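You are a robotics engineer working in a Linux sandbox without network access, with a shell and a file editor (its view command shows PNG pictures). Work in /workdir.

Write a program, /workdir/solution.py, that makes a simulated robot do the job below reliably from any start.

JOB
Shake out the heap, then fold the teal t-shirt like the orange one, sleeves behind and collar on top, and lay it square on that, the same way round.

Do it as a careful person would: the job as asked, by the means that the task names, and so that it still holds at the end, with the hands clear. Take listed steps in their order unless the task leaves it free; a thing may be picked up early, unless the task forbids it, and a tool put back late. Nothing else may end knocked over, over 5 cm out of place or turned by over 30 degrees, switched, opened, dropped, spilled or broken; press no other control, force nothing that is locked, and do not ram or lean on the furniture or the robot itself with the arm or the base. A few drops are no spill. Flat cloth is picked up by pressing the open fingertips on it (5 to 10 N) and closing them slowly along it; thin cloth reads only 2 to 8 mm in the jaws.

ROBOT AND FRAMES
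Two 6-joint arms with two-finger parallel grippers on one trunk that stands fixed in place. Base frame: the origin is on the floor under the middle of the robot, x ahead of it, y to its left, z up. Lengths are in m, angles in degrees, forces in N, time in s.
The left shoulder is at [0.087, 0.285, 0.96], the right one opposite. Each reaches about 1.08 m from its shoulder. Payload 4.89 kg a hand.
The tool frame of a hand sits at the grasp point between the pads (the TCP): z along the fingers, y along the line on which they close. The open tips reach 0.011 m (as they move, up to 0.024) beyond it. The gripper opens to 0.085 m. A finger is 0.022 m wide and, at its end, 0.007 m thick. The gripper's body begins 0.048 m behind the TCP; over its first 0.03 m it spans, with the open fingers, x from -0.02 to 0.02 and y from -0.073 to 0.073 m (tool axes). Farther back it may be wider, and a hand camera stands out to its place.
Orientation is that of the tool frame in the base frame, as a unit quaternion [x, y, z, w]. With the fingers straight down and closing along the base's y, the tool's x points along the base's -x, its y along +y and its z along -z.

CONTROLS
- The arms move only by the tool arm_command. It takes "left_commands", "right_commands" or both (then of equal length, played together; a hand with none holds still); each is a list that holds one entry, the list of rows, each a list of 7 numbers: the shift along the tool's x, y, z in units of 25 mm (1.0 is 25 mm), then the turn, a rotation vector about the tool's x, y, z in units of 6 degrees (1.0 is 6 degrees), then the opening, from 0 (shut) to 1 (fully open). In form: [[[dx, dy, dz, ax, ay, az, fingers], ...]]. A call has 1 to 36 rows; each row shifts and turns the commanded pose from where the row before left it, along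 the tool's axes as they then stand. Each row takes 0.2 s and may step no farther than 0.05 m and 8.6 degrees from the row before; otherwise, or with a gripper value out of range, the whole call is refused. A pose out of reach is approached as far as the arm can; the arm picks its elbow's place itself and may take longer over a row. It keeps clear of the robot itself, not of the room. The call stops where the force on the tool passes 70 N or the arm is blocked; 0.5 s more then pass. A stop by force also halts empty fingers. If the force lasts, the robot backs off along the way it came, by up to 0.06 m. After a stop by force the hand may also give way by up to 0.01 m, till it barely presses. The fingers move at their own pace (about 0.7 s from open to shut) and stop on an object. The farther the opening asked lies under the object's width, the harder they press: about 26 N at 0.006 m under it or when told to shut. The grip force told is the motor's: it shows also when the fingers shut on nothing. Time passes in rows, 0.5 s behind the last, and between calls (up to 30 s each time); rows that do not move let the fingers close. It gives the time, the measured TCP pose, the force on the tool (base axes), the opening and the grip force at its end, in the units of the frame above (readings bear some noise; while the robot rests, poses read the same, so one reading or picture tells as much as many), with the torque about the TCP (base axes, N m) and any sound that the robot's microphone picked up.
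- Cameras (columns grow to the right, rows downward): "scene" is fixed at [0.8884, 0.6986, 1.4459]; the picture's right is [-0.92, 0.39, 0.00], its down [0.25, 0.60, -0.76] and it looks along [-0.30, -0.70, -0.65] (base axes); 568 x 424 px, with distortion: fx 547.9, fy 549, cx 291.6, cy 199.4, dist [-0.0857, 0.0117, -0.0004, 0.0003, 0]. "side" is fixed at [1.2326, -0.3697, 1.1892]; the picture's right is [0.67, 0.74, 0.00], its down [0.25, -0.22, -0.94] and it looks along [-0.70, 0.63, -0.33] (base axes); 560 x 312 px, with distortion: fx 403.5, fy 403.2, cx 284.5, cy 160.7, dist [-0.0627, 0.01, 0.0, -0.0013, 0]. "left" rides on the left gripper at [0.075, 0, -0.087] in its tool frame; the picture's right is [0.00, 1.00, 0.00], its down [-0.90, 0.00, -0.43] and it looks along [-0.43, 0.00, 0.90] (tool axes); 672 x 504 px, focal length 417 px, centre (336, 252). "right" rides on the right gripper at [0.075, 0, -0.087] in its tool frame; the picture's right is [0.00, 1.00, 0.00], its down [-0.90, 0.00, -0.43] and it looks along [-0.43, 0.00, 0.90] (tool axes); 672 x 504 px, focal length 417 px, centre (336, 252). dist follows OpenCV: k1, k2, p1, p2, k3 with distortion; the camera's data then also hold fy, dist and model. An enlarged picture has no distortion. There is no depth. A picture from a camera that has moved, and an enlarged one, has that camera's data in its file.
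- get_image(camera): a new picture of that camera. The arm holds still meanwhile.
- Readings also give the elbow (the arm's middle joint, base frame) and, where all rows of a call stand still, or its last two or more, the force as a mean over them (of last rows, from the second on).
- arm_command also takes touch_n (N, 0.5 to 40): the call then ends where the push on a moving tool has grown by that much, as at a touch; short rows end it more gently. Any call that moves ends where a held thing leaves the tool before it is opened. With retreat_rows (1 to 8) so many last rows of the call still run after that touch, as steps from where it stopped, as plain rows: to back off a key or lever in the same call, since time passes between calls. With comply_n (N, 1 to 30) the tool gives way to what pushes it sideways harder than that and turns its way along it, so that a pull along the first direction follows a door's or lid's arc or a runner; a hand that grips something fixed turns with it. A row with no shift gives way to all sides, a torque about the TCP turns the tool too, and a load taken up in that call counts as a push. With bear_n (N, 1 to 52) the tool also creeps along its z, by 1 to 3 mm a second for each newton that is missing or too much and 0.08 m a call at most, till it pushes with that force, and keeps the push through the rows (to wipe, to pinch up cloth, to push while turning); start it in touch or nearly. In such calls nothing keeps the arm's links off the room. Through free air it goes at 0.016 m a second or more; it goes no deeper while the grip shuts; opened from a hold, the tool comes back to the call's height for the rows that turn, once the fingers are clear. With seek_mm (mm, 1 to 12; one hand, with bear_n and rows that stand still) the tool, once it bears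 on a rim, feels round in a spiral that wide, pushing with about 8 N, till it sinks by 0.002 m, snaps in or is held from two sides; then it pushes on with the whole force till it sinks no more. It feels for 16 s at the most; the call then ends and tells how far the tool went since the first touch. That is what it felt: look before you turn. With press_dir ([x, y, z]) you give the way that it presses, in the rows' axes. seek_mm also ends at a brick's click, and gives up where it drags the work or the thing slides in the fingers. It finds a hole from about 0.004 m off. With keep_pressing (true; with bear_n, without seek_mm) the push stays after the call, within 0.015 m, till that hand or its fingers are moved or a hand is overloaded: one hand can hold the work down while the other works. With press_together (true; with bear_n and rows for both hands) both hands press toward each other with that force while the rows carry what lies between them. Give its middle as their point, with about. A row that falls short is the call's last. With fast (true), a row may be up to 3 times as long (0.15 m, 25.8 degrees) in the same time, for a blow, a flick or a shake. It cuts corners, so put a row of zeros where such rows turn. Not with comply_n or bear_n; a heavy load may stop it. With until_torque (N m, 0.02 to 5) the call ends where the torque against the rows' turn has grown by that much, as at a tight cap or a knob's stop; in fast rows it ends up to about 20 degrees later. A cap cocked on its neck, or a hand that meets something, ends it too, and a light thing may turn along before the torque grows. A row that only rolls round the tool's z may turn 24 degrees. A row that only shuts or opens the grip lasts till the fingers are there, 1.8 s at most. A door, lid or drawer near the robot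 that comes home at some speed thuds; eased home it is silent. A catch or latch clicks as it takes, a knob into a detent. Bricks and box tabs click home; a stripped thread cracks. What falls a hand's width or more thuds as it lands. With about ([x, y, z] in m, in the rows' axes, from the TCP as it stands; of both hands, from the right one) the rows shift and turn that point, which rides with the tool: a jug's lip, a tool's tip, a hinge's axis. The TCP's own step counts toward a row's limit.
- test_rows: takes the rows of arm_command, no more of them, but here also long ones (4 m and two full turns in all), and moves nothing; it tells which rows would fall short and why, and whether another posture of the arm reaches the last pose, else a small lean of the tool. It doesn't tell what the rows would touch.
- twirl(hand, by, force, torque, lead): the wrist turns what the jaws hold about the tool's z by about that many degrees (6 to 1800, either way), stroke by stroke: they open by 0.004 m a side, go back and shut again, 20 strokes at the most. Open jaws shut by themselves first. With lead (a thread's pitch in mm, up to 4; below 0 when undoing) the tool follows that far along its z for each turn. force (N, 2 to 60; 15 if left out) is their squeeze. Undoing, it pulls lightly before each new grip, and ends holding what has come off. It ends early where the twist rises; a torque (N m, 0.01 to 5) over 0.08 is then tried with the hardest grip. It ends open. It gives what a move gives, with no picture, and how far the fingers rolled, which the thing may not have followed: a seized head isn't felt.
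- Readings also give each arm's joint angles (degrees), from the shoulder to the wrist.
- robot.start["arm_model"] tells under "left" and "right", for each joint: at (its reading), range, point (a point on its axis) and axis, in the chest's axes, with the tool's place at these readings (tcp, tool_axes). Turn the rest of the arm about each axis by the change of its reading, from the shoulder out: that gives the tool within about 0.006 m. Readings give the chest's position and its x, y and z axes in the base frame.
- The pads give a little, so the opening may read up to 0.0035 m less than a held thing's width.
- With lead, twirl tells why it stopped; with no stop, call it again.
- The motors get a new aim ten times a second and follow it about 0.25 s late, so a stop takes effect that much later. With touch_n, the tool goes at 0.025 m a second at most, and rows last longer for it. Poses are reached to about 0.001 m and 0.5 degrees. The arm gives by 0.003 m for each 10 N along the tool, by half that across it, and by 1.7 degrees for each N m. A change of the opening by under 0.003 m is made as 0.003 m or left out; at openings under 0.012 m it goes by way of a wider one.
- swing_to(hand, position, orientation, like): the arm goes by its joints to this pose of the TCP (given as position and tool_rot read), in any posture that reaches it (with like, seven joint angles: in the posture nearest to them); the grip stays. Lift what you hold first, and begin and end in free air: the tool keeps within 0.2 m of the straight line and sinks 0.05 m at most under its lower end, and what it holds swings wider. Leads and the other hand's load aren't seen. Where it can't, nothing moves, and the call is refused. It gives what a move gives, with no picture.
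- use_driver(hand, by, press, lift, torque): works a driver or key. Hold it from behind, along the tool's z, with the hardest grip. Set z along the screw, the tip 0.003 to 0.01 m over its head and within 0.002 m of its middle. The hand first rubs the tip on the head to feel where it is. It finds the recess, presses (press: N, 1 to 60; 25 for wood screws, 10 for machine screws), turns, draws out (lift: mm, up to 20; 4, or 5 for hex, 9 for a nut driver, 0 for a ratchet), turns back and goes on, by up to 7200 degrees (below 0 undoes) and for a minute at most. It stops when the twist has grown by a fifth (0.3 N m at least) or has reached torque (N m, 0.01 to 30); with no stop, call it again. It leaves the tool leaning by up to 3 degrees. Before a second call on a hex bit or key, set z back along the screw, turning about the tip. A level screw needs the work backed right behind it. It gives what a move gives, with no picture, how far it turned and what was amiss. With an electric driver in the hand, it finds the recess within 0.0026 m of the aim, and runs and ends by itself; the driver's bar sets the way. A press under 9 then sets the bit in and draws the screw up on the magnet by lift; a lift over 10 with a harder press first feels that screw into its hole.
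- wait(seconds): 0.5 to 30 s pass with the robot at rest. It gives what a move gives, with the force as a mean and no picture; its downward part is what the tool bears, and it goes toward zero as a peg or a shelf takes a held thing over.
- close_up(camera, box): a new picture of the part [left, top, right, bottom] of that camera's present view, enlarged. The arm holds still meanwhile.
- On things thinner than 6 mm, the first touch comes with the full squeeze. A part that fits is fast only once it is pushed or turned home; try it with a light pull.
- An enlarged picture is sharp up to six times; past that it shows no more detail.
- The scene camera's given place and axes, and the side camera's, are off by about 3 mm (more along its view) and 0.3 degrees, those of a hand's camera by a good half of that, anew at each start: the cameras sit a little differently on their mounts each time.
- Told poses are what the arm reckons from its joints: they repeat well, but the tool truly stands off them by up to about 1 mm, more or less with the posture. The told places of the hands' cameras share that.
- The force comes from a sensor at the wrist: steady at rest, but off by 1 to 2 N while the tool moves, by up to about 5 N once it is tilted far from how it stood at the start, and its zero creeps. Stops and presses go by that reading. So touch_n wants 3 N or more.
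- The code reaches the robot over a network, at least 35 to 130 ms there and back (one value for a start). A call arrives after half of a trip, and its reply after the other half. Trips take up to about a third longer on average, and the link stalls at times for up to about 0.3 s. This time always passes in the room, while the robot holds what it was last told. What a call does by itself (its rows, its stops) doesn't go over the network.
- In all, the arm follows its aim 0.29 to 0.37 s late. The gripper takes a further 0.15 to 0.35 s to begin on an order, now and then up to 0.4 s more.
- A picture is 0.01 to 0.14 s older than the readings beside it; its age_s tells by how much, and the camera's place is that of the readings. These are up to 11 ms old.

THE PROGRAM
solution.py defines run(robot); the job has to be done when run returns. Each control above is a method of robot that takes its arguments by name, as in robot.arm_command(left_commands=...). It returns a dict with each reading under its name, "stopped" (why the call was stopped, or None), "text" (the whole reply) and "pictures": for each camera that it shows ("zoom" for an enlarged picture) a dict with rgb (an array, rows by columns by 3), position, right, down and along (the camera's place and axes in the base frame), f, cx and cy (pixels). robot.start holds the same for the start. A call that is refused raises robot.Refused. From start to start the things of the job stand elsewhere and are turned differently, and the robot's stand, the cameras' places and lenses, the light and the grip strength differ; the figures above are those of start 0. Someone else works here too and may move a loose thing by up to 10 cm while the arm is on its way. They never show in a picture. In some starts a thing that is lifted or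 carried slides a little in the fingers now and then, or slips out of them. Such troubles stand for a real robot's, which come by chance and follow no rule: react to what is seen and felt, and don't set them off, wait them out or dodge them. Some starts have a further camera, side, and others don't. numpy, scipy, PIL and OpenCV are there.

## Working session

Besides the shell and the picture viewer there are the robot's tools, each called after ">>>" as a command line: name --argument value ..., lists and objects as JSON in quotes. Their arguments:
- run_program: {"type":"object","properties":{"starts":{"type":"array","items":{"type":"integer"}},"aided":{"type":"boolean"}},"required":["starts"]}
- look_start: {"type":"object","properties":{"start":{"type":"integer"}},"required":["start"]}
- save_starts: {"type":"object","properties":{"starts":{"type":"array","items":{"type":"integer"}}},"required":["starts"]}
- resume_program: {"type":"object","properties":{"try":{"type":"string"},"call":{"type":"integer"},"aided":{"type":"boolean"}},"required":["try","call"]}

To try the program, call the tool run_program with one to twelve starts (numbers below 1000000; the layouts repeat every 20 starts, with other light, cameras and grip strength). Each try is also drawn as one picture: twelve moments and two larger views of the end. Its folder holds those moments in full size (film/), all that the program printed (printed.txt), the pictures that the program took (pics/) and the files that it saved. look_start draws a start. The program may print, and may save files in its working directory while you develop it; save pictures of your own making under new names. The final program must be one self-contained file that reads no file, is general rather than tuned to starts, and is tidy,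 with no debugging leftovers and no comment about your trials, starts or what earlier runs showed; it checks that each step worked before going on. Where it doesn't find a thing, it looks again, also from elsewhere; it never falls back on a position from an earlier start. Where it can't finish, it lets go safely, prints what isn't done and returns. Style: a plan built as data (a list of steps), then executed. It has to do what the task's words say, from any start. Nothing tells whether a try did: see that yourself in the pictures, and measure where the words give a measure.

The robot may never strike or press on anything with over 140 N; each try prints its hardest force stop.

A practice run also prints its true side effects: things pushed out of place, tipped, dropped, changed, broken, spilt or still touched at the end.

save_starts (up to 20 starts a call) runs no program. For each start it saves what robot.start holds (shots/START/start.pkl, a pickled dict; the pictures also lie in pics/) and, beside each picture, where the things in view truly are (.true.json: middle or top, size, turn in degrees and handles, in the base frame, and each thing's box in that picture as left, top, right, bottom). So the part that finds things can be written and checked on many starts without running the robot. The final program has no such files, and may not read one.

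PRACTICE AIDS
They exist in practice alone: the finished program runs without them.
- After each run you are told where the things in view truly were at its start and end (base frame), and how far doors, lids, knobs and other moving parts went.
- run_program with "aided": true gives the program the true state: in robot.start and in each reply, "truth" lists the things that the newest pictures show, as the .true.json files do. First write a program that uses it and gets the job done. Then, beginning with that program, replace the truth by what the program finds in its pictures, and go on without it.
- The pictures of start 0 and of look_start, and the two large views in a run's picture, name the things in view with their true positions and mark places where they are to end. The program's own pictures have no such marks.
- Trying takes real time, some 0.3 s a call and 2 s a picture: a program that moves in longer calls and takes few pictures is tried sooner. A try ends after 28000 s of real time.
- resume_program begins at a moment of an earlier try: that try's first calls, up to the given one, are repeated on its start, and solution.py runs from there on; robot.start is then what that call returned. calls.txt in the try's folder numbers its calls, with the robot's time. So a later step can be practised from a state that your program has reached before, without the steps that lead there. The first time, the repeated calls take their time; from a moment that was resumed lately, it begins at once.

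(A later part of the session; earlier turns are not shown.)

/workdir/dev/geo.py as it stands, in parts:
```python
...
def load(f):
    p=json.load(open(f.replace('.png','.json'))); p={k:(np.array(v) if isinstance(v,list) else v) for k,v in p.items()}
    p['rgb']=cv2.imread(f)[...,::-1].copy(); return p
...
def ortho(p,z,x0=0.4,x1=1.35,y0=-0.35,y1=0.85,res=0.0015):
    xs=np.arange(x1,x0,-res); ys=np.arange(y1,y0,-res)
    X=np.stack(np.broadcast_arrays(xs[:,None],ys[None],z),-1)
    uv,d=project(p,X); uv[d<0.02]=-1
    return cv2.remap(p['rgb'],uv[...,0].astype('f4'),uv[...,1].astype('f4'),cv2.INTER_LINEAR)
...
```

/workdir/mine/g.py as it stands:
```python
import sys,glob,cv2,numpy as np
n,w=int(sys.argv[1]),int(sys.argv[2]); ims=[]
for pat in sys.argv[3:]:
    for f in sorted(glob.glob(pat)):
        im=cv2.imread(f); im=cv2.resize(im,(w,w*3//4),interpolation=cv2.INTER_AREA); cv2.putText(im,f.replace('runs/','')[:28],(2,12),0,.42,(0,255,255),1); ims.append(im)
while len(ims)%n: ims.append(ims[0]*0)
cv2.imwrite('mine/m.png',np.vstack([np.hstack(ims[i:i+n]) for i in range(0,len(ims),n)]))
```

```bash
cd /workdir && sed -n 290,543p dev/job.py
```

```text
        self.arms.move({'right': [pose((0.82, line.y - longest))]}, step=0.005, touch_n=3)
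        self.check_held(*HANDS)
        note('    span', round(line.span, 3), round(line.y - self.arms.now('right')[1], 3))
        line.span = line.y - self.arms.now('right')[1] - 0.008
        return line, height

    def draw_out(self, line, top, shoulder_u, hem_u, end):
        """Lays the hanging shirt down from its lower edge on, drawing it toward the robot."""
        path = [(1.02, top - 0.01, 90), (0.93, hem_u + HEM[0] + 0.04, 90), (end + 0.045, 0.06, 135), (end, 0.036, 170)]
        self.carry([line.at(x, height, 40, (shoulder_u - hem_u) * unit(slant)) for x, height, slant in path])
        self.let_go(*HANDS)

    def shake_and_lay(self, shoulder_u, hem_u):
        line, top = self.lift_line(shoulder_u, hem_u, 0.405 + 0.55 * (SLEEVE_HOLD - shoulder_u))
        self.carry([line.at(0.86 + dx, top + dz, 10, (0, shoulder_u - hem_u)) for dx, dz in SWINGS], 0.14)
        self.draw_out(line, top, shoulder_u, hem_u, 0.585)

    def pinch_side(self, lie, shoulder, hem):
        self.pinch({'left': pose(shoulder, yaw=wrap(lie.turn)), 'right': pose(hem, yaw=min(wrap(lie.turn + 180), 100))})

    def shake_out(self):
        """Shakes the shirt by its free sleeve and the hem corner that the right hand still holds."""
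        sleeve = self.see_sleeve(NEAR, -60)
        if self.view.area < 0.08:
            raise Trouble('the shirt lies bunched')
        self.check_held('right')
        self.pinch({'left': pose(sleeve.shoulder_spot(SLEEVE_HOLD), yaw=wrap(sleeve.lie.turn))})
        self.shake_and_lay(SLEEVE_HOLD, HEM[0] - 0.015)

    def shoulder_spot(self, lie, u):
        return lie.place((u, self.view.extent(lie, 1, u)[0] + 0.025))

    def far_hem_corner(self, lie):
        return self.view.outermost(lie.place(HEM), lie.direction((0.5, 0.87)), 0.2)

    def shake_by_shoulders(self, lie):
        """Lets the shirt hang by both shoulders, so that folds drop out of its hem; returns how it then lies."""
        near = min(SHOULDER_HOLD, lie.origin[0] - TABLE_EDGE - 0.025)
        if near < COLLAR[0]:
            raise Trouble('a shoulder hangs over the edge of the table')
        yaw = wrap(lie.turn + 90)
        self.pinch({'left': pose(self.shoulder_spot(lie, SHOULDER_HOLD), yaw=yaw, gap=0.034),
                    'right': pose(self.shoulder_spot(lie, -near), yaw=yaw, lean=35 * unit(yaw), gap=0.034)})

        def held(y, height, lean):
            return {'left': pose((0.85, y), TABLE_Z + height - 0.3 * (SHOULDER_HOLD - near) * height, 0, (lean, -0.4 * lean)),
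                    'right': pose((0.85 - SHOULDER_HOLD - near, y), TABLE_Z + height, 0, (35 + 1.15 * lean, 0.4 * lean))}
        self.carry([held(0.28, 0.12, 0), held(0.12, 0.52, 35)], (0.048, 0.07))
        self.carry([held(0.12 + dy, 0.52 + dz, 35) for dy, dz in SWINGS], 0.14)
        end = self.collar_y - 0.04
        self.carry([held(end - 0.43, 0.49, 42), held(end - 0.36, 0.40, 38), held(end - 0.04, 0.07, 0), held(end, 0.04, 0)])
        self.let_go(*HANDS)
        self.look()
        return Lie(np.array([0.85 - SHOULDER_HOLD, self.collar_y]), -90)

    def spread(self):
        """Turns the shirt over by its far side until it lies flat, chest up."""
        if any(self.arms.holds(h) for h in HANDS):
            raise Trouble('the shirt hangs from one hand')
        for turn in range(5):
            sleeve = self.see_sleeve(FAR)
            flat, lie = sleeve.lies_flat(), sleeve.lie
            if flat and self.view.face_up:
                return
            corner = sleeve.outline.at(sleeve.hem) if sleeve.hem_misfit < 3 else self.far_hem_corner(lie)
            shoulder, u = sleeve.shoulder_spot(SLEEVE_HOLD), SLEEVE_HOLD
            if not flat and (turn % 2 or lie.in_pattern(corner)[1] < 0.36):
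                lie = self.shake_by_shoulders(lie)
                corner, shoulder, u = self.far_hem_corner(lie), self.shoulder_spot(lie, SHOULDER_HOLD), SHOULDER_HOLD
            self.pinch_side(lie, shoulder, corner - lie.direction((0.025, 0.02)))
            self.shake_and_lay(u, HEM[0] - 0.03)
        raise Trouble('the shirt does not come to lie flat')

    # ---- folding

    def fold_first_side(self):
        """Lifts the far fold line, so that the sleeve drops behind, and lays the shirt on its chest."""
        sleeve, (shoulder_u, hem_u) = self.see_flat_shirt(), FIRST_FOLD.values()
        hem = sleeve.outline.at(sleeve.hem, HEM[0] - hem_u) - sleeve.lie.direction((0, 0.015))
        self.pinch_side(sleeve.lie, sleeve.shoulder_spot(shoulder_u), hem)
        self.draw_out(*self.lift_line(shoulder_u, hem_u, 0.455), shoulder_u, hem_u, 0.62)

    def fold_over(self, ends, heights):
        """Carries what each hand holds over in an arc of that height, and lets go."""
        starts = {h: self.arms.now(h) for h in ends}
        holds = []
        for angle in np.linspace(0, 180, 9)[1:]:
            part = np.repeat([(1 - unit(angle)[0]) / 2, angle / 180, KEEP], [2, 4, 1])
            holds.append({h: raised(p + part * (ends[h] - p), heights[h] * unit(angle)[1]) for h, p in starts.items()})
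        self.carry(holds, 0.04)
        self.let_go(*HANDS)

    def fold_second_side(self):
        """Takes the far cuff and hem corner over to the shirt's back."""
        sleeve = self.see_one_side_folded()
        lie, outline = sleeve.lie, sleeve.outline
        along = angle_of(outline.at(sleeve.cuff_low) - outline.at(sleeve.cuff))
        corner = outline.at(sleeve.hem) - lie.direction((0.014, 0.013))
        self.pinch({'left': pose(outline.at(sleeve.cuff, 0.022) + 0.02 * unit(along - 90), yaw=wrap(along + 90) - 90, gap=0.034),
                    'right': pose(corner, yaw=wrap(lie.turn + 180), gap=0.034)})
        held = {'left': CUFF - 0.02 * unit(31) + 0.022 * unit(121), 'right': (HEM[0] - 0.014, lie.in_pattern(corner)[1])}
        ends = {h: resting(pose(lie.place((2 * SECOND_FOLD[h] - u, v)), 0, self.arms.now(h)[3], (50, 0), 0.03), TABLE_Z + 0.018)
                for h, (u, v) in held.items()}
        self.fold_over(ends, {h: 0.92 * (u - SECOND_FOLD[h]) for h, (u, _) in held.items()})

    def fold_hem_up(self):
        """Takes both ends of the hem over to the shoulders."""
        lie = self.see_folded(0.007, 90, HEM[1]).lie()
        (low, high), shoulders = self.view.extent(lie, 0, 0.44), self.view.extent(lie, 0, 0.08)
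        spots, ends, yaw = {}, {}, wrap(lie.turn + 90)
        for hand, u in {'left': high - 0.022, 'right': low + 0.022}.items():
            hem = self.view.extent(lie, 1, u)[1]
            spots[hand] = pose(lie.place((u, hem - 0.02)), yaw=yaw, lean={'left': (0, 0), 'right': (35, 0)}[hand], gap=0.034)
            target = lie.place((u + shoulders.mean() - (low + high) / 2, VAR['hem']))
            ends[hand] = resting(pose(target, 0, yaw, {'left': (0, -30), 'right': (35, 0)}[hand], 0.03), TABLE_Z + 0.018)
        self.pinch(spots, TABLE_Z + 0.007)
        self.fold_over(ends, {h: 0.13 for h in HANDS})

    # ---- onto the pile

    def turn_to_edge(self):
        """Presses open fingertips on the folded shirt and turns it till its open end overhangs the table's edge."""
        box = self.see_folded(0.014, 90, FOLDED_LENGTH)
        goal = np.array([TABLE_EDGE - VAR['overhang'] + box.length / 2, FOLDED_Y])
        holds = []
        for part in np.linspace(0, 1, 11):
            ahead = np.interp(part, (0.05, 0.8), (box.ahead, 180))
            x = np.interp(part, (0, 0.25, 0.6, 1), (box.middle[0], 0.75, 0.735, goal[0]))
            middle = np.array([x, np.interp(part, (0, 0.8), (box.middle[1], goal[1]))]) - 0.022 * unit(ahead)
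            across = ahead - 72
            holds.append({h: pose(middle + SIDE[h] * 0.07 * unit(across), KEEP, across - 180 * (h == 'left'),
                                  {'left': -10, 'right': 30}[h] * unit(across), 0.078) for h in HANDS})
        self.come_down({h: resting(p, TABLE_Z + 0.012) for h, p in holds[0].items()})
        self.arms.move({h: [self.arms.now(h)] * 5 + [p[h] for p in holds[1:]] for h in HANDS}, step=0.018, bear_n=VAR['press'])
        self.arms.move({h: [pose(z=self.arms.now(h)[2] + 0.003, gap=OPEN), pose(z=TABLE_Z + 0.12)] for h in HANDS})

    def push_tray(self, goal):
        """Pushes the tray by a long side with both fingertips, set where it takes no twist, till the pile lies in that box."""
        pile = self.pile
        shift, turn = goal.middle - pile.middle, goal.ahead - pile.ahead
        side = np.sign(shift @ unit(pile.ahead + 90))
        slant = np.radians(wrap(angle_of(shift) - pile.ahead - turn / 2 - side * 90))
        along = side * (TRAY_GYRATION ** 2 * np.radians(turn) / np.linalg.norm(shift) + TRAY_HALF_WIDTH * np.sin(slant)) / np.cos(slant)

        def behind(part, clear=0.0):
            box = Box(pile.middle + part * shift, pile.ahead + part * turn, 0, 0)
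            at = box.place(np.clip(along, -0.08, 0.08), -side * (TRAY_HALF_WIDTH + 0.011 + clear))
            return resting(pose(at, 0, box.ahead + side * 90, (0, 0), OPEN), TABLE_Z + 0.003)
        self.arms.move({'left': [raised(behind(0, 0.03), 0.16)]}, step=0.12)
        self.come_down({'left': behind(0, 0.03)})
        path = [behind(0, -0.004), *map(behind, (0.25, 0.5, 0.75, 0.95, 1)), behind(1, 0.02), raised(behind(1, 0.03), 0.14)]
        self.arms.move({'left': path}, step=(0.012, 0.025, 0.025, 0.025, 0.025, 0.008, 0.02, 0.048))

    def fetch_pile(self):
        """The pile stands out of the right hand's reach, so its tray is slid beside the folded shirt."""
        self.see_pile()
        self.home = self.home or self.pile
        self.push_tray(Box(MEETING_POINT, np.clip(self.pile.ahead, -6, 2), 0, 0))

    def lay_on_pile(self):
        """Slides a finger under each overhanging corner, and turns the folded shirt over onto the pile."""
        self.see_pile((OVERHEAD, OVER_PILE))
        pile, box = self.pile, self.see_folded(0.012, 180, FOLDED_LENGTH)
        lie = box.lie()
        low, high = self.view.extent(lie, 0, 0.07)
        bar = Bar((high - low) / 2 - VAR['inset'])
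        y, x = lie.place(((low + high) / 2, 0.04))[1], TABLE_EDGE + VAR['deep']
        hang = box.place(-box.length / 2)[0] - x
        note('    hang', round(hang, 3), round(bar.half, 3))
        under, pitch = TABLE_Z - VAR['under'], VAR['pitch']
        before = bar.at((TABLE_EDGE - 0.06, y), under, pitch, gap=OPEN)
        self.arms.move({h: [raised(p, 0.16), p] for h, p in before.items()}, step=(0.1, 0.048))
        self.arms.picture('left')
        self.arms.picture('right')
        edge = (TABLE_EDGE - 0.008, y)
        self.both([bar.at(edge, under, pitch, gap=OPEN), bar.at(edge, TABLE_Z + 0.012, pitch, gap=0.05)], 0.016)
        shut = bar.at((x, y), TABLE_Z + 0.034, pitch)
        self.arms.move({h: [p, *shutting(advanced(shut[h], -0.004))] for h, p in bar.at((x, y), TABLE_Z + 0.012, pitch, gap=0.05).items()}, 0.012)
        self.arms.picture('left')
        self.arms.picture('right')
        self.check_taken(*HANDS)
        bar.half += VAR['taut']
        self.carry([bar.at((x + part * hang, y), TABLE_Z + up * hang, tipped)
                    for part, up, tipped in [(0.03, 0.3, 64), (0.2, 0.68, 44), (0.4, 1.0, 22), (0.4, 1.5, 0)]], 0.035)
        self.arms.picture('scene')
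        fold = VAR['fold'] - pile.length / 2
        tips = [(0, hang + 0.035), (0, hang + 0.034), (0, hang + 0.033), (0.01, hang - 0.005), (0.05 + VAR['bulge'] * 0.7, hang - 0.045),
                (0.10 + VAR['bulge'], hang - 0.10), (hang - 0.022, 0.042), (hang - 0.008, VAR['low'])]
        holds = [bar.at(pile.place(fold + by), PILE_TOP + up, VAR['back'] * by / hang, pile.ahead, reaching=VAR['inward'] * by / hang) for by, up in tips]
        self.carry(holds[:3], 0.03)
        self.arms.picture('scene')
        self.carry(holds[3:], 0.022)
        self.arms.picture('scene')
        self.let_go(*HANDS, gap=VAR['gap'], brush=VAR['brush'] * unit(pile.ahead))

    def result(self, places):
        pile = self.pile
        view = self.look(PILE_TOP + 0.014, places)
        box = Box.around(view.points, pile.ahead)
        off = box.middle - pile.middle
        note('    result', np.round([off @ unit(pile.ahead), off @ unit(pile.ahead + 90), box.ahead - pile.ahead, box.length, box.width, view.area / (box.length * box.width)], 3).tolist(), pile)

    def return_pile(self):
        self.result((OVERHEAD,))
        self.push_tray(Box(self.home.place(0, 0.006), self.home.ahead, 0, 0))
        self.pile = self.home
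        self.result((OVER_PILE,))
        self.side_view()

    def side_view(self):
        self.arms.move({'left': [pose(self.pile.middle - [0.2, 0], 0.93, 0, (35, 0))]}, step=0.1)
        self.arms.picture('left')


# ------------------------------------------------------------------ the plan

@dataclass
class Step:
    """One step of the plan. It first looks whether the step before it has worked; if not, the plan goes back."""
    what: str
    do: Callable
    back_to: Callable


PLAN = [
    Step('find the pile', Job.see_pile, Job.see_pile),
    Step('open the heap', Job.open_heap, Job.open_heap),
    Step('shake the shirt out', Job.shake_out, Job.open_heap),
    Step('spread it flat', Job.spread, Job.open_heap),
    Step('fold one side behind', Job.fold_first_side, Job.spread),
    Step('fold the other side behind', Job.fold_second_side, Job.open_heap),
    Step('fold the hem up behind', Job.fold_hem_up, Job.open_heap),
    Step('turn its open end to the edge', Job.turn_to_edge, Job.open_heap),
    Step('slide the pile alongside', Job.fetch_pile, Job.open_heap),
    Step('lay it on the pile', Job.lay_on_pile, Job.open_heap),
    Step('slide the pile back', Job.return_pile, Job.open_heap),
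]
MOST_MISHAPS = 20


def execute(job, robot):
    index = mishaps = misses = 0
    while index < len(PLAN) and mishaps < MOST_MISHAPS:
        step = PLAN[index]
        try:
            step.do(job)
            index, misses = index + 1, 0
        except (Trouble, robot.Refused) as trouble:
            note('TROUBLE', repr(trouble))
            mishaps, misses = mishaps + 1, misses + 1
            with suppress(Trouble, robot.Refused):
                job.come_clear()
            if not isinstance(trouble, Missed) or misses > 2:
                index, misses = [s.do for s in PLAN].index(step.back_to), 0
```

```bash
cd /workdir && ls runs/018_start19 | head -80; tail -45 runs/018_start19/log.txt | cut -c1-260; cat mine/r.py; cat mine/t11.py
```

```text
c002_see_pile.look_left.json
c002_see_pile.look_left.png
c004_pick_up.look_left.json
c004_pick_up.look_left.png
c008_open_heap.take_lowest_left.json
c008_open_heap.take_lowest_left.png
c010_open_heap.take_lowest_left.json
c010_open_heap.take_lowest_left.png
c012_open_heap.take_lowest_left.json
c012_open_heap.take_lowest_left.png
c016_open_heap.take_lowest_right.json
c016_open_heap.take_lowest_right.png
c018_open_heap.take_lowest_right.json
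c018_open_heap.take_lowest_right.png
c020_open_heap.take_lowest_right.json
c020_open_heap.take_lowest_right.png
c025_see_sleeve.look_left.json
c025_see_sleeve.look_left.png
c034_see_sleeve.look_left.json
c034_see_sleeve.look_left.png
c042_shake_by_shoulders.look_left.json
c042_shake_by_shoulders.look_left.png
c051_see_sleeve.look_left.json
c051_see_sleeve.look_left.png
c059_see_sleeve.look_left.json
c059_see_sleeve.look_left.png
c065_see_folded.look_left.json
c065_see_folded.look_left.png
c071_see_folded.look_left.json
c071_see_folded.look_left.png
c076_see_pile.look_left.json
c076_see_pile.look_left.png
c081_see_pile.look_left.json
c081_see_pile.look_left.png
c083_see_folded.look_left.json
c083_see_folded.look_left.png
c085_execute.lay_on_pile_left.json
c085_execute.lay_on_pile_left.png
c086_execute.lay_on_pile_right.json
c086_execute.lay_on_pile_right.png
c089_execute.lay_on_pile_left.json
c089_execute.lay_on_pile_left.png
c090_execute.lay_on_pile_right.json
c090_execute.lay_on_pile_right.png
c092_execute.lay_on_pile_scene.json
c092_execute.lay_on_pile_scene.png
c094_execute.lay_on_pile_scene.json
c094_execute.lay_on_pile_scene.png
c096_execute.lay_on_pile_scene.json
c096_execute.lay_on_pile_scene.png
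c099_result.look_left.json
c099_result.look_left.png
c104_result.look_left.json
c104_result.look_left.png
c106_return_pile.side_view_left.json
c106_return_pile.side_view_left.png
calls.txt
film
film.png
log.txt
pics
printed.txt
solution.py
68 186.4/3423 carry.both | L 794,306,784 o2.5 F1,0,1 | R 640,302,779 o3.6 F-1,-1,2 
69 189.4/3463 fold_over.let_go | L 794,326,866 o30.2 F0,-1,1 | R 618,302,859 o29.5 F-1,-1,0 
70 191.2/3465 see_folded.look | L 654,159,1315 o85.3 F-1,-1,0 | R 550,-200,998 o85.3 F0,0,0 
71 see_folded.look PIC left [[[0.774, 0.32, 0.751], [0.686, 0.331, 0.753], [0.756, 0.261, 0.745], [0.711, 0.244, 0.755]], [0.714, 0.342, 0.742], 0.786, 0.29]
    box [0.712, 0.22, 91.5, 0.24, 0.221, 0.926]
72 194.7/3477 turn_to_edge.come_down | L 774,219,766 o78.5 F1,-1,2 | R 645,174,768 o78.5 F-1,0,0 
73 202.0/3616 execute.turn_to_edge | L 646,45,761 o79.2 F2,-1,6 | R 697,-79,752 o83.5 F1,1,8 
    short 0.019 .9, 128.4, 60.5, -101.9] / right_elbow: [0.3722, -0.3711, 1.2441] / left joints allow a turn about the tool's z of: [120.0, -220.0] / right joints allow a turn about the tool's z of: [270.0, -70.0] / chest position: [-0.0004, -0.0, 0.96] / ches
74 203.5/3643 execute.turn_to_edge | L 646,46,858 o85.3 F0,0,0 | R 696,-79,857 o85.3 F-1,1,-1 
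75 206.5/3652 see_pile.look | L 656,560,1315 o85.3 F0,-1,0 | R 550,-200,999 o85.3 F0,0,-1 
76 see_pile.look PIC left [[[0.555, 0.048, 0.735], [0.55, -0.043, 0.737], [0.611, 0.032, 0.745], [0.625, -0.012, 0.756]], [0.55, -0.015, 0.711], 0.778, 0.26]
77 209.0/3657 fetch_pile.push_tray | L 792,717,915 o85.0 F0,-1,-1 | R 550,-201,999 o85.3 F-1,0,0 
78 211.8/3661 push_tray.come_down | L 794,716,753 o85.3 F0,-1,-1 | R 550,-201,999 o85.3 F-1,0,0 
79 217.3/3670 fetch_pile.push_tray | L 811,404,894 o85.0 F0,0,0 | R 550,-201,999 o85.3 F0,0,0 
80 219.3/3674 see_pile.look | L 655,158,1315 o85.3 F0,0,0 | R 550,-200,1000 o85.3 F-1,0,-1 
81 see_pile.look PIC left [[[0.555, 0.048, 0.735], [0.55, -0.043, 0.737], [0.611, 0.032, 0.745], [0.625, -0.012, 0.756]], [0.55, -0.015, 0.711], 0.778, 0.26]
82 220.4/3677 see_folded.look | L 655,160,1315 o85.3 F0,-1,0 | R 550,-200,1001 o85.3 F-1,0,0 
83 see_folded.look PIC left [[[0.555, 0.048, 0.735], [0.55, -0.043, 0.737], [0.611, 0.032, 0.745], [0.625, -0.012, 0.756]], [0.55, -0.015, 0.711], 0.778, 0.26]
    box [0.654, -0.013, 180.0, 0.218, 0.216, 0.94]
    hang 0.181 0.082
84 223.8/3681 execute.lay_on_pile | L 521,70,734 o85.3 F-2,0,0 | R 524,-96,733 o85.3 F-2,-1,0 
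85 execute.lay_on_pile PIC left [[[0.555, 0.048, 0.735], [0.55, -0.043, 0.737], [0.611, 0.032, 0.745], [0.625, -0.012, 0.756]], [0.55, -0.015, 0.711], 0.778, 0.26]
86 execute.lay_on_pile PIC right [[[0.555, 0.048, 0.735], [0.55, -0.043, 0.737], [0.611, 0.032, 0.745], [0.625, -0.012, 0.756]], [0.55, -0.015, 0.711], 0.778, 0.26]
87 227.2/3712 lay_on_pile.both | L 562,74,782 o50.0 F-3,0,-1 | R 562,-96,781 o49.7 F-2,0,-1 
88 229.9/3751 execute.lay_on_pile | L 560,76,780 o6.5 F-4,0,-1 | R 560,-98,782 o5.8 F-2,0,-1 
89 execute.lay_on_pile PIC left [[[0.564, 0.038, 0.775], [0.554, -0.037, 0.774], [0.611, 0.033, 0.745], [0.625, -0.012, 0.756]], [0.542, -0.011, 0.766], 0.791, 0.26]
90 execute.lay_on_pile PIC right [[[0.564, 0.038, 0.775], [0.554, -0.037, 0.774], [0.611, 0.033, 0.745], [0.625, -0.012, 0.756]], [0.542, -0.011, 0.766], 0.791, 0.26]
91 233.1/3819 carry.both | L 654,78,1036 o6.5 F0,0,-1 | R 655,-101,1036 o5.8 F-1,1,-1 
92 execute.lay_on_pile PIC scene [[[0.65, 0.039, 1.028], [0.655, -0.039, 1.036], [0.646, 0.031, 0.962], [0.659, -0.007, 0.933]], [0.64, -0.012, 1.044], 1.055, 0.06]
93 236.0/3855 carry.both | L 632,322,1022 o6.5 F0,-1,0 | R 636,142,1022 o5.8 F-1,0,-1 
94 execute.lay_on_pile PIC scene [[[0.629, 0.282, 1.015], [0.636, 0.204, 1.023], [0.624, 0.274, 0.949], [0.637, 0.237, 0.918]], [0.621, 0.231, 1.031], 1.042, 0.06]
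95 239.8/3911 carry.both | L 804,326,831 o6.5 F0,0,1 | R 808,143,831 o5.8 F-2,1,1 
96 execute.lay_on_pile PIC scene [[[0.804, 0.286, 0.823], [0.824, 0.2, 0.833], [0.774, 0.274, 0.799], [0.74, 0.243, 0.792]], [0.797, 0.233, 0.839], 0.849, 0.25]
97 242.3/3944 lay_on_pile.let_go | L 855,327,881 o30.2 F0,-1,0 | R 859,144,880 o30.2 F-1,1,-1 
98 244.3/3947 result.look | L 654,161,1315 o85.0 F0,0,-1 | R 548,-200,1000 o85.3 F-1,0,-1 
99 result.look PIC left [[[0.845, 0.289, 0.795], [0.851, 0.208, 0.793], [0.773, 0.274, 0.8], [0.741, 0.243, 0.793]], [0.852, 0.232, 0.793], 0.824, 0.28]
    result [-0.007, -0.004, -1.5, 0.226, 0.222, 0.944] Box(middle=array([0.75141563, 0.23387953]), ahead=np.float64(1.2443315173381473), length=np.float64(0.22569666164303226), width=np.float64(0.2034422996278916))
100 246.2/3950 return_pile.push_tray | L 734,69,914 o85.0 F0,0,0 | R 549,-200,1000 o85.3 F0,0,-1 
101 248.1/3952 push_tray.come_down | L 740,67,754 o85.0 F-1,0,0 | R 549,-200,1000 o85.3 F-1,0,0 
102 253.8/3995 return_pile.push_tray | L 859,382,894 o85.0 F0,0,-1 | R 549,-200,1000 o85.3 F0,-1,-1 
103 256.5/3998 result.look | L 657,559,1315 o85.0 F-1,0,0 | R 550,-200,1000 o85.3 F-1,0,0 
104 result.look PIC left [[[0.853, 0.617, 0.795], [0.892, 0.546, 0.793], [0.794, 0.572, 0.8], [0.778, 0.53, 0.793]], [0.883, 0.569, 0.793], 0.824, 0.28]
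    result [-0.017, -0.003, -2.0, 0.225, 0.225, 0.941] Box(middle=array([0.79954272, 0.53188573]), ahead=np.float64(27.562670632223117), length=np.float64(0.2261114090138472), width=np.float64(0.2049001301514487))
105 259.3/4002 return_pile.side_view | L 600,532,930 o85.0 F-2,-1,0 | R 550,-200,1000 o85.3 F0,0,0 
106 return_pile.side_view PIC left [[[0.853, 0.617, 0.795], [0.892, 0.546, 0.793], [0.794, 0.572, 0.8], [0.778, 0.53, 0.793]], [0.883, 0.569, 0.793], 0.824, 0.28]
"""rows: start; columns: hem-up packet, at the edge, result on the pile"""
import sys,glob,re; sys.path.insert(0,'dev'); import geo,cv2,numpy as np
G={'note':lambda *a:None}; exec(open('dev/core.py').read(),G)
run=sys.argv[1]; pats=sys.argv[2].split(','); per=int(sys.argv[3]); cells=[]
res=.00125 if per*len(pats)>5 else .001
for s in sys.argv[4:]:
    fs=sorted(glob.glob(f'runs/{run}_start{s}/c*look_left.png')); row=[]
    for pat in pats:
        name,i=pat.split(':'); sel=[f for f in fs if name in f]; n=int(.32/res)
        try: f=sel[int(i)]
        except IndexError: row.append(np.zeros((n,n,3),'u1')); continue
        p=geo.load(f); z=.797 if 'result' in f or 'pile' in name else .75
        v=G['View'](p,G['teal_pixels'],z); c=np.round((v.points.min(0)+v.points.max(0))/2,3)
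        im=geo.ortho(p,z,c[0]-.16,c[0]+.16,c[1]-.16,c[1]+.16,res)[:n,:n,::-1].astype('f4')
        im=np.clip(im*125/np.median(im[n//3:2*n//3,n//3:2*n//3,1]),0,255).astype('u1'); im=cv2.resize(im,(n,n))
        cv2.putText(im,s+' '+f.split('/')[-1][1:4],(2,12),0,.45,(0,0,255),1); row.append(im)
    cells.append(np.hstack(row))
while len(cells)%per: cells.append(cells[0]*0)
cv2.imwrite('mine/m.png',np.vstack([np.hstack(cells[i:i+per]) for i in range(0,len(cells),per)]))
import sys,os,glob; sys.path.insert(0,'/workdir/dev'); os.makedirs('/tmp/t',exist_ok=True); os.chdir('/tmp/t')
import stub,geo,numpy as np,cv2,traceback
G={}; exec(open('/workdir/solution.py').read(),G); G['_log']=sys.stdout
k=int(sys.argv[1])
L=lambda r,s,c: geo.load(glob.glob(f'/workdir/runs/{r}_start{s}/c{c:03d}*left.png')[0])
tips=iter([[.76,.05,1.2]]*2+[[.72,.18,1.0]]*2+[[.76,.05,.97]]*2+[[.72,.18,1.0]]*90)
G['lowest_tip']=lambda p,h: np.array(next(tips))
def synth(things,src):
    p=dict(src); im=np.full_like(p['rgb'],150)
    for (x,y,a,l,w,z,col) in things:
        c,s=np.cos(np.radians(a)),np.sin(np.radians(a))
        def fill(P,col):
            P=np.array(P)@np.array([[c,s],[-s,c]])+[x,y]; cv2.fillPoly(im,[np.round(geo.project(p,np.c_[P,np.full(len(P),z)])[0]).astype(np.int32)],col)
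        fill([[-l/2,-w/2],[l/2,-w/2],[l/2,w/2],[-l/2,w/2]],col); m=l/2-.165; fill([[m-.03,-.03],[m+.03,-.03],[m+.03,.03],[m-.03,.03]],(250,250,240))
    p['rgb']=im; return p
TEAL,OR=(40,120,105),(200,110,40)
pile=geo.load(glob.glob(f'/workdir/shots/{k}/pics/*left.png')[0]) if 0 else None
pf=glob.glob(f'/workdir/runs/0[01]*_start{k}/c002*look_left.png') or glob.glob(f'/workdir/runs/011_start2/c002*left.png')
pile=geo.load(pf[-1]); ov=L('010',14,67)
opening=[L('011',2,4),L('011',2,25),L('011',2,35),L('011',2,45)]
if '-h' in sys.argv: opening=[L('011',2,4),L('011',2,25),L('011',13,25)*0 if 0 else L('011',13,35),L('011',13,35),L('011',2,35),L('011',2,45)]
seq=iter([pile,*opening,L('011',9,53),L('011',9,60),L('011',9,66)])
state={}
def pics(c,s):
    st=[f.name for f in traceback.extract_stack()]
    J=state['job']
    if 'look' not in st: return pile
    if 'fetch_pile' in st: return pile
    if 'lay_on_pile' in st: return synth([(.657,-.02,180,.235,.21,.752,TEAL),(*G['MEETING_POINT'],float(np.clip(J.home.ahead,-6,2)),.232,.205,.78,OR)],ov)
    if 'result' in st: return synth([(*J.pile.middle,J.pile.ahead,.244,.22,.799,TEAL)],ov if s.r['left_position'][1]<.3 else pile)
    return next(seq)
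_i=G['Job'].__init__
def init(s,r): _i(s,r); state['job']=s
G['Job'].__init__=init
S=stub.Stub(pics,k); _a=S.arm_command
def a(**kw):
    o=_a(**kw)
    if '-q' in sys.argv: print('     q',S.q['left'].round(),S.q['right'].round())
    return o
S.arm_command=a
G['run'](S)
```

```bash
cd /workdir && python3 mine/g.py 2 672 runs/018_start19/c104*.png runs/018_start19/c106*.png runs/018_start19/c099*.png runs/018_start19/c002*.png && ls runs/018_start19/film; cat runs/018_start19/printed.txt | head; ls shots/19 shots/19/pics; python3 -c "
import json
for t in json.load(open('shots/19/pics/000_scene.true.json')) if isinstance(json.load(open('shots/19/pics/000_scene.true.json')),list) else json.load(open('shots/19/pics/000_scene.true.json')).items(): print(t)"
```

```text
00_0s.png
01_19s.png
02_36s.png
03_52s.png
04_72s.png
05_95s.png
06_120s.png
07_153s.png
08_186s.png
09_217s.png
10_236s.png
11_259s.png
shots/19:
pics
start.pkl

shots/19/pics:
000_left.json
000_left.png
000_left.true.json
000_right.json
000_right.png
000_right.true.json
000_scene.json
000_scene.png
000_scene.true.json
000_side.json
000_side.png
000_side.true.json
('time_s', 0.0)
('things', [{'name': 'teal t-shirt', 'centre': [0.799, 0.24, 0.775], 'corners': [[0.69, 0.308, 0.744], [0.771, 0.14, 0.746], [0.896, 0.174, 0.75], [0.837, 0.325, 0.75]], 'top_z': 0.868, 'own_corners': [[0.718, 0.245, 0.742], [0.794, 0.263, 0.741], [0.816, 0.142, 0.741], [0.738, 0.313, 0.744]], 'lies_open': 0.17, 'neck': [0.89, 0.187, 0.741], 'box': [159, 257, 318, 375]}, {'name': 'green lead plug', 'centre': [0.633, -0.169, 0.746], 'size': [0.012, 0.012, 0.052], 'yaw': -1.0, 'tilt': 90, 'foot_top_z': [0.739, 0.753], 'box': [160, 171, 175, 183]}, {'name': 'folded orange t-shirt', 'centre': [0.803, 0.536, 0.775], 'size': [0.215, 0.244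, 0.021], 'yaw': -62.0, 'tilt': 0, 'foot_top_z': [0.765, 0.785], 'box': [309, 349, 480, 431]}, {'name': 'white lead plug', 'centre': [0.669, -0.219, 0.746], 'size': [0.012, 0.012, 0.052], 'yaw': -1.0, 'tilt': 90, 'foot_top_z': [0.739, 0.753], 'box': [133, 169, 148, 180]}, {'name': 'folded grey t-shirt', 'centre': [0.804, 0.541, 0.754], 'size': [0.215, 0.244, 0.021], 'yaw': -63.0, 'tilt': 0, 'foot_top_z': [0.744, 0.765]}, {'name': 'laundry tray', 'centre': [0.806, 0.538, 0.746], 'size': [0.25, 0.3, 0.012], 'yaw': -63.0, 'tilt': 0, 'foot_top_z': [0.74, 0.752], 'box': [297, 339, 499, 431]}, {'name': 'red lead plug', 'centre': [0.705, -0.239, 0.746], 'size': [0.012, 0.012, 0.052], 'yaw': -1.0, 'tilt': 90, 'foot_top_z': [0.739, 0.753], 'box': [114, 173, 128, 183]}, {'name': 'blue lead plug', 'centre': [0.777, -0.269, 0.746], 'size': [0.012, 0.012, 0.052], 'yaw': -1.0, 'tilt': 90, 'foot_top_z': [0.739, 0.753], 'box': [77, 181, 91, 192]}, {'name': 'black lead plug', 'centre': [0.741, -0.329, 0.746], 'size': [0.012, 0.012, 0.052], 'yaw': -1.0, 'tilt': 90, 'foot_top_z': [0.739, 0.753], 'box': [79, 163, 92, 174]}])
```

View /workdir/mine/m.png

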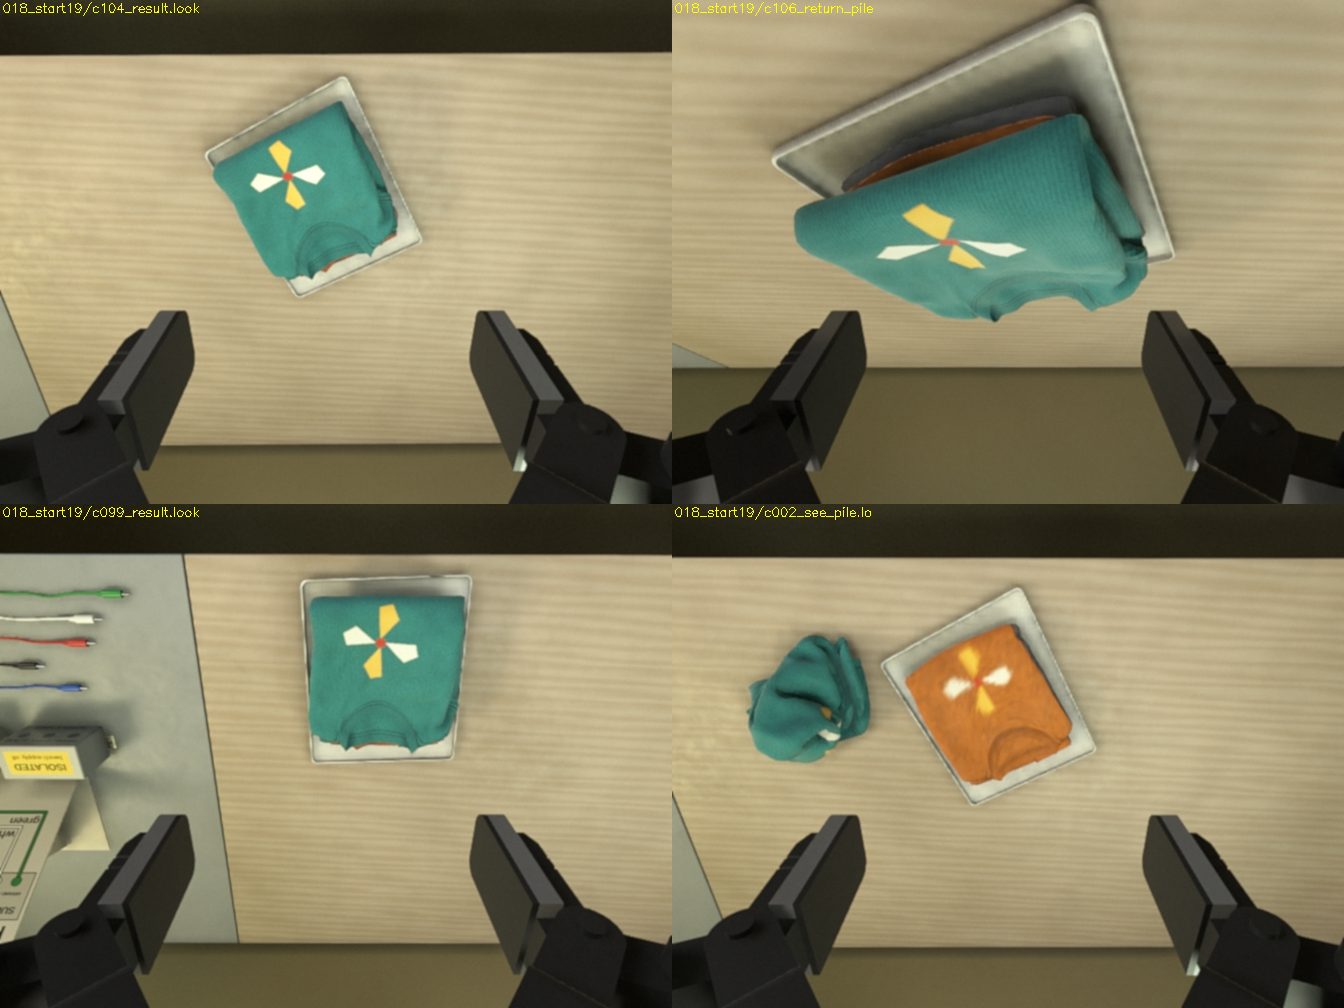

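```bash
cd /workdir && cat > mine/pl.py <<'E'
import sys,glob; sys.path.insert(0,'dev'); import geo,cv2,numpy as np
rows=[]
run=sys.argv[1]
for s in sys.argv[2:]:
    fs=[f for f in sorted(glob.glob(f'runs/{run}_start{s}/c*look_left.png'))]
    row=[]
    for f in fs:
        p=geo.load(f)
        if p['position'][1]>0.3: continue
        im=geo.ortho(p,.745,.56,1.0,-.30,.1,.002)[:220,:200,::-1].copy()
        im=cv2.resize(im,(200,220))
        cv2.putText(im,s+' '+f.split('/')[-1][1:12],(2,12),0,.45,(0,0,255),1); row.append(im)
    while len(row)%7: row.append(row[0]*0)
    for i in range(0,len(row),7): rows.append(np.hstack(row[i:i+7]))
cv2.imwrite('mine/m.png',np.vstack(rows))
E
python3 mine/pl.py 018 2 18
```

```text
(no output)
```

View /workdir/mine/m.png

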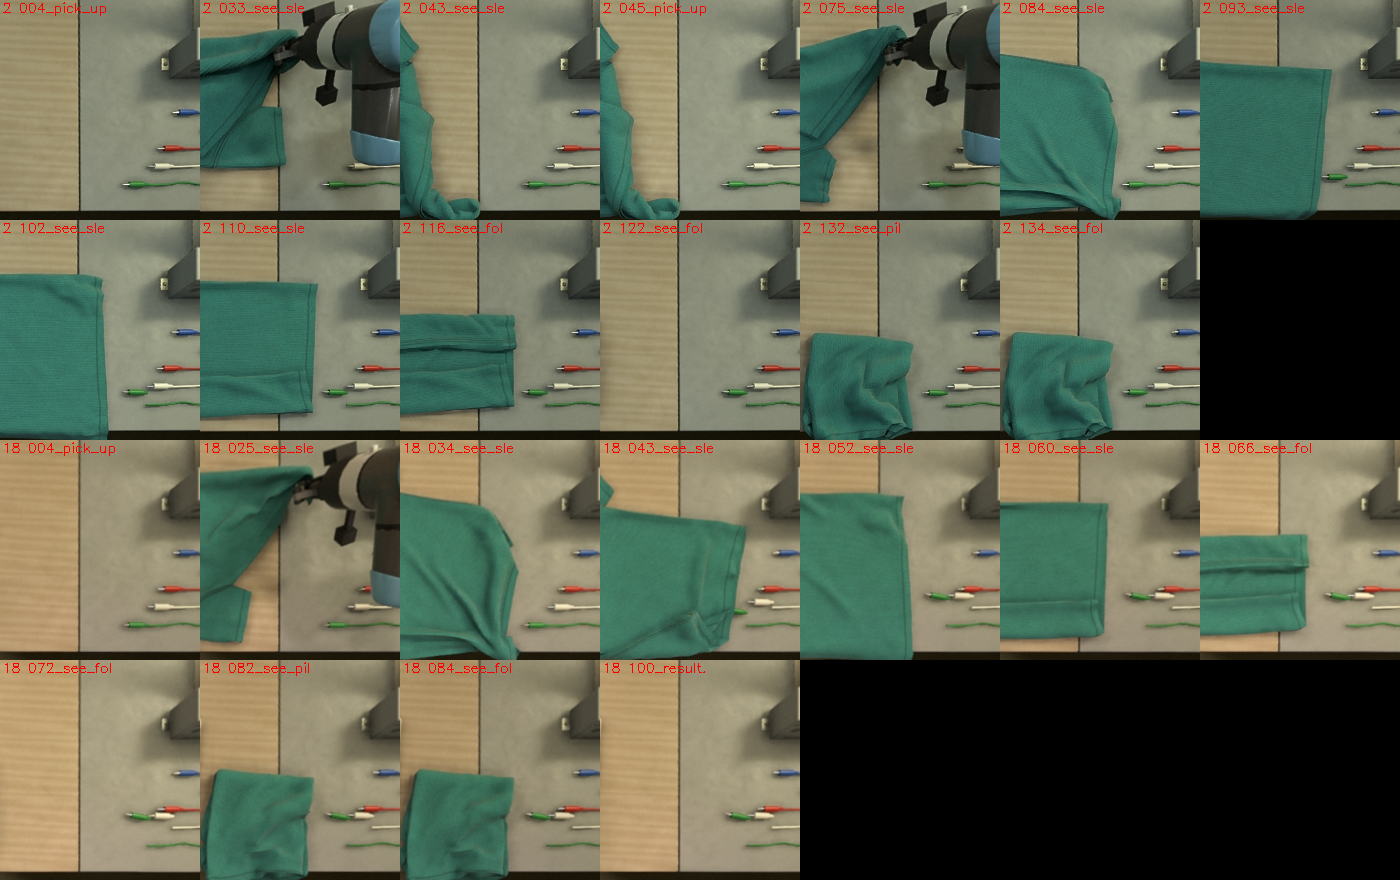

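```bash
cd /workdir && python3 - <<'E'
import json,numpy as np
for k in range(20):
    T={t['name']:t for t in json.load(open(f'shots/{k}/pics/000_scene.true.json'))['things']}
    def cs(t):
        a=np.radians(t['yaw']); R=np.array([[np.cos(a),-np.sin(a)],[np.sin(a),np.cos(a)]])
        return np.array([R@(np.array(t['size'][:2])/2*s)+t['centre'][:2] for s in ([1,1],[1,-1],[-1,1],[-1,-1])])
    o=T.get('folded orange t-shirt'); tr=T.get('laundry tray')
    if not o or not tr: print(k,'-',list(T)); continue
    c=cs(o); d=cs(tr); g=T.get('green lead plug',{}).get('centre')
    print(k,o['centre'][:2],o['yaw']+90,'pile low',c[c[:,1].argmin()].round(3),'tray low',d[d[:,1].argmin()].round(3),g)
E
grep -H "span" runs/018_start*/log.txt | awk '{printf "%s %s %s; ", $1,$3,$4} END {print ""}' | sed 's/runs.018_start//g; s/.log.txt://g'; for s in 2 18 19 7; do grep -E "draw_out.carry" runs/018_start$s/log.txt | cut -c1-110; done
```

```text
0 [0.784, 0.542] -12.0 pile low [0.881 0.411] tray low [0.909 0.389] [0.633, -0.169, 0.746]
1 [0.777, 0.54] -6.0 pile low [0.887 0.42 ] tray low [0.917 0.401] [0.633, -0.169, 0.746]
2 [0.767, 0.633] 12.0 pile low [0.67  0.502] tray low [0.648 0.483] [0.633, -0.169, 0.746]
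3 [0.781, 0.591] 5.0 pile low [0.669 0.473] tray low [0.646 0.454] [0.633, -0.169, 0.746]
4 [0.794, 0.573] -20.0 pile low [0.872 0.43 ] tray low [0.896 0.404] [0.633, -0.169, 0.746]
5 [0.766, 0.626] 9.0 pile low [0.662 0.501] tray low [0.639 0.482] [0.633, -0.169, 0.746]
6 - ['teal t-shirt', 'green lead plug', 'white lead plug', 'red lead plug', 'blue lead plug', 'black lead plug', 'folded orange t-shirt', 'folded grey t-shirt']
7 [0.788, 0.628] -26.0 pile low [0.851 0.478] tray low [0.869 0.448] [0.633, -0.169, 0.746]
8 [0.805, 0.593] 8.0 pile low [0.699 0.47 ] tray low [0.675 0.452] [0.633, -0.169, 0.746]
9 [0.79, 0.661] -9.0 pile low [0.894 0.536] tray low [0.921 0.512] [0.633, -0.169, 0.746]
10 - ['teal t-shirt', 'green lead plug', 'white lead plug', 'red lead plug', 'blue lead plug', 'black lead plug']
11 [0.786, 0.628] -13.0 pile low [0.881 0.496] tray low [0.905 0.47 ] [0.633, -0.169, 0.746]
12 [0.78, 0.591] -20.0 pile low [0.858 0.448] tray low [0.882 0.421] [0.633, -0.169, 0.746]
13 [0.758, 0.591] 7.0 pile low [0.65  0.469] tray low [0.626 0.453] [0.633, -0.169, 0.746]
14 [0.786, 0.61] 12.0 pile low [0.689 0.479] tray low [0.666 0.461] [0.633, -0.169, 0.746]
15 - ['teal t-shirt', 'green lead plug', 'white lead plug', 'red lead plug', 'folded orange t-shirt', 'blue lead plug', 'black lead plug', 'folded grey t-shirt']
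16 [0.791, 0.628] 21.0 pile low [0.716 0.484] tray low [0.696 0.462] [0.633, -0.169, 0.746]
17 [0.788, 0.551] -13.0 pile low [0.883 0.419] tray low [0.907 0.393] [0.633, -0.169, 0.746]
18 [0.785, 0.611] -18.0 pile low [0.868 0.471] tray low [0.89  0.444] [0.633, -0.169, 0.746]
19 [0.803, 0.536] 28.0 pile low [0.746 0.384] tray low [0.729 0.359] [0.633, -0.169, 0.746]
10 0.271 0.373; 10 0.278 0.403; 11 0.299 0.387; 11 0.355 0.402; 11 0.39 0.437; 14 0.317 0.381; 14 0.326 0.378; 14 0.403 0.445; 15 0.316 0.404; 15 0.301 0.336; 15 0.309 0.398; 15 0.405 0.445; 17 0.319 0.383; 17 0.405 0.449; 18 0.328 0.402; 18 0.351 0.39; 18 0.355 0.392; 18 0.403 0.438; 19 0.309 0.381; 19 0.384 0.406; 19 0.405 0.442; 2 0.214 0.327; 2 0.338 0.406; 2 0.346 0.371; 2 0.355 0.399; 2 0.39 0.439; 4 0.317 0.396; 4 0.405 0.446; 7 0.309 0.393; 7 0.333 0.372; 7 0.394 0.423; 7 0.355 0.395; 7 0.397 0.441; 8 0.323 0.396; 8 0.323 0.36; 8 0.355 0.401; 8 0.404 0.439; 9 0.301 0.397; 9 0.293 0.403; 9 0.398 0.437; 
```

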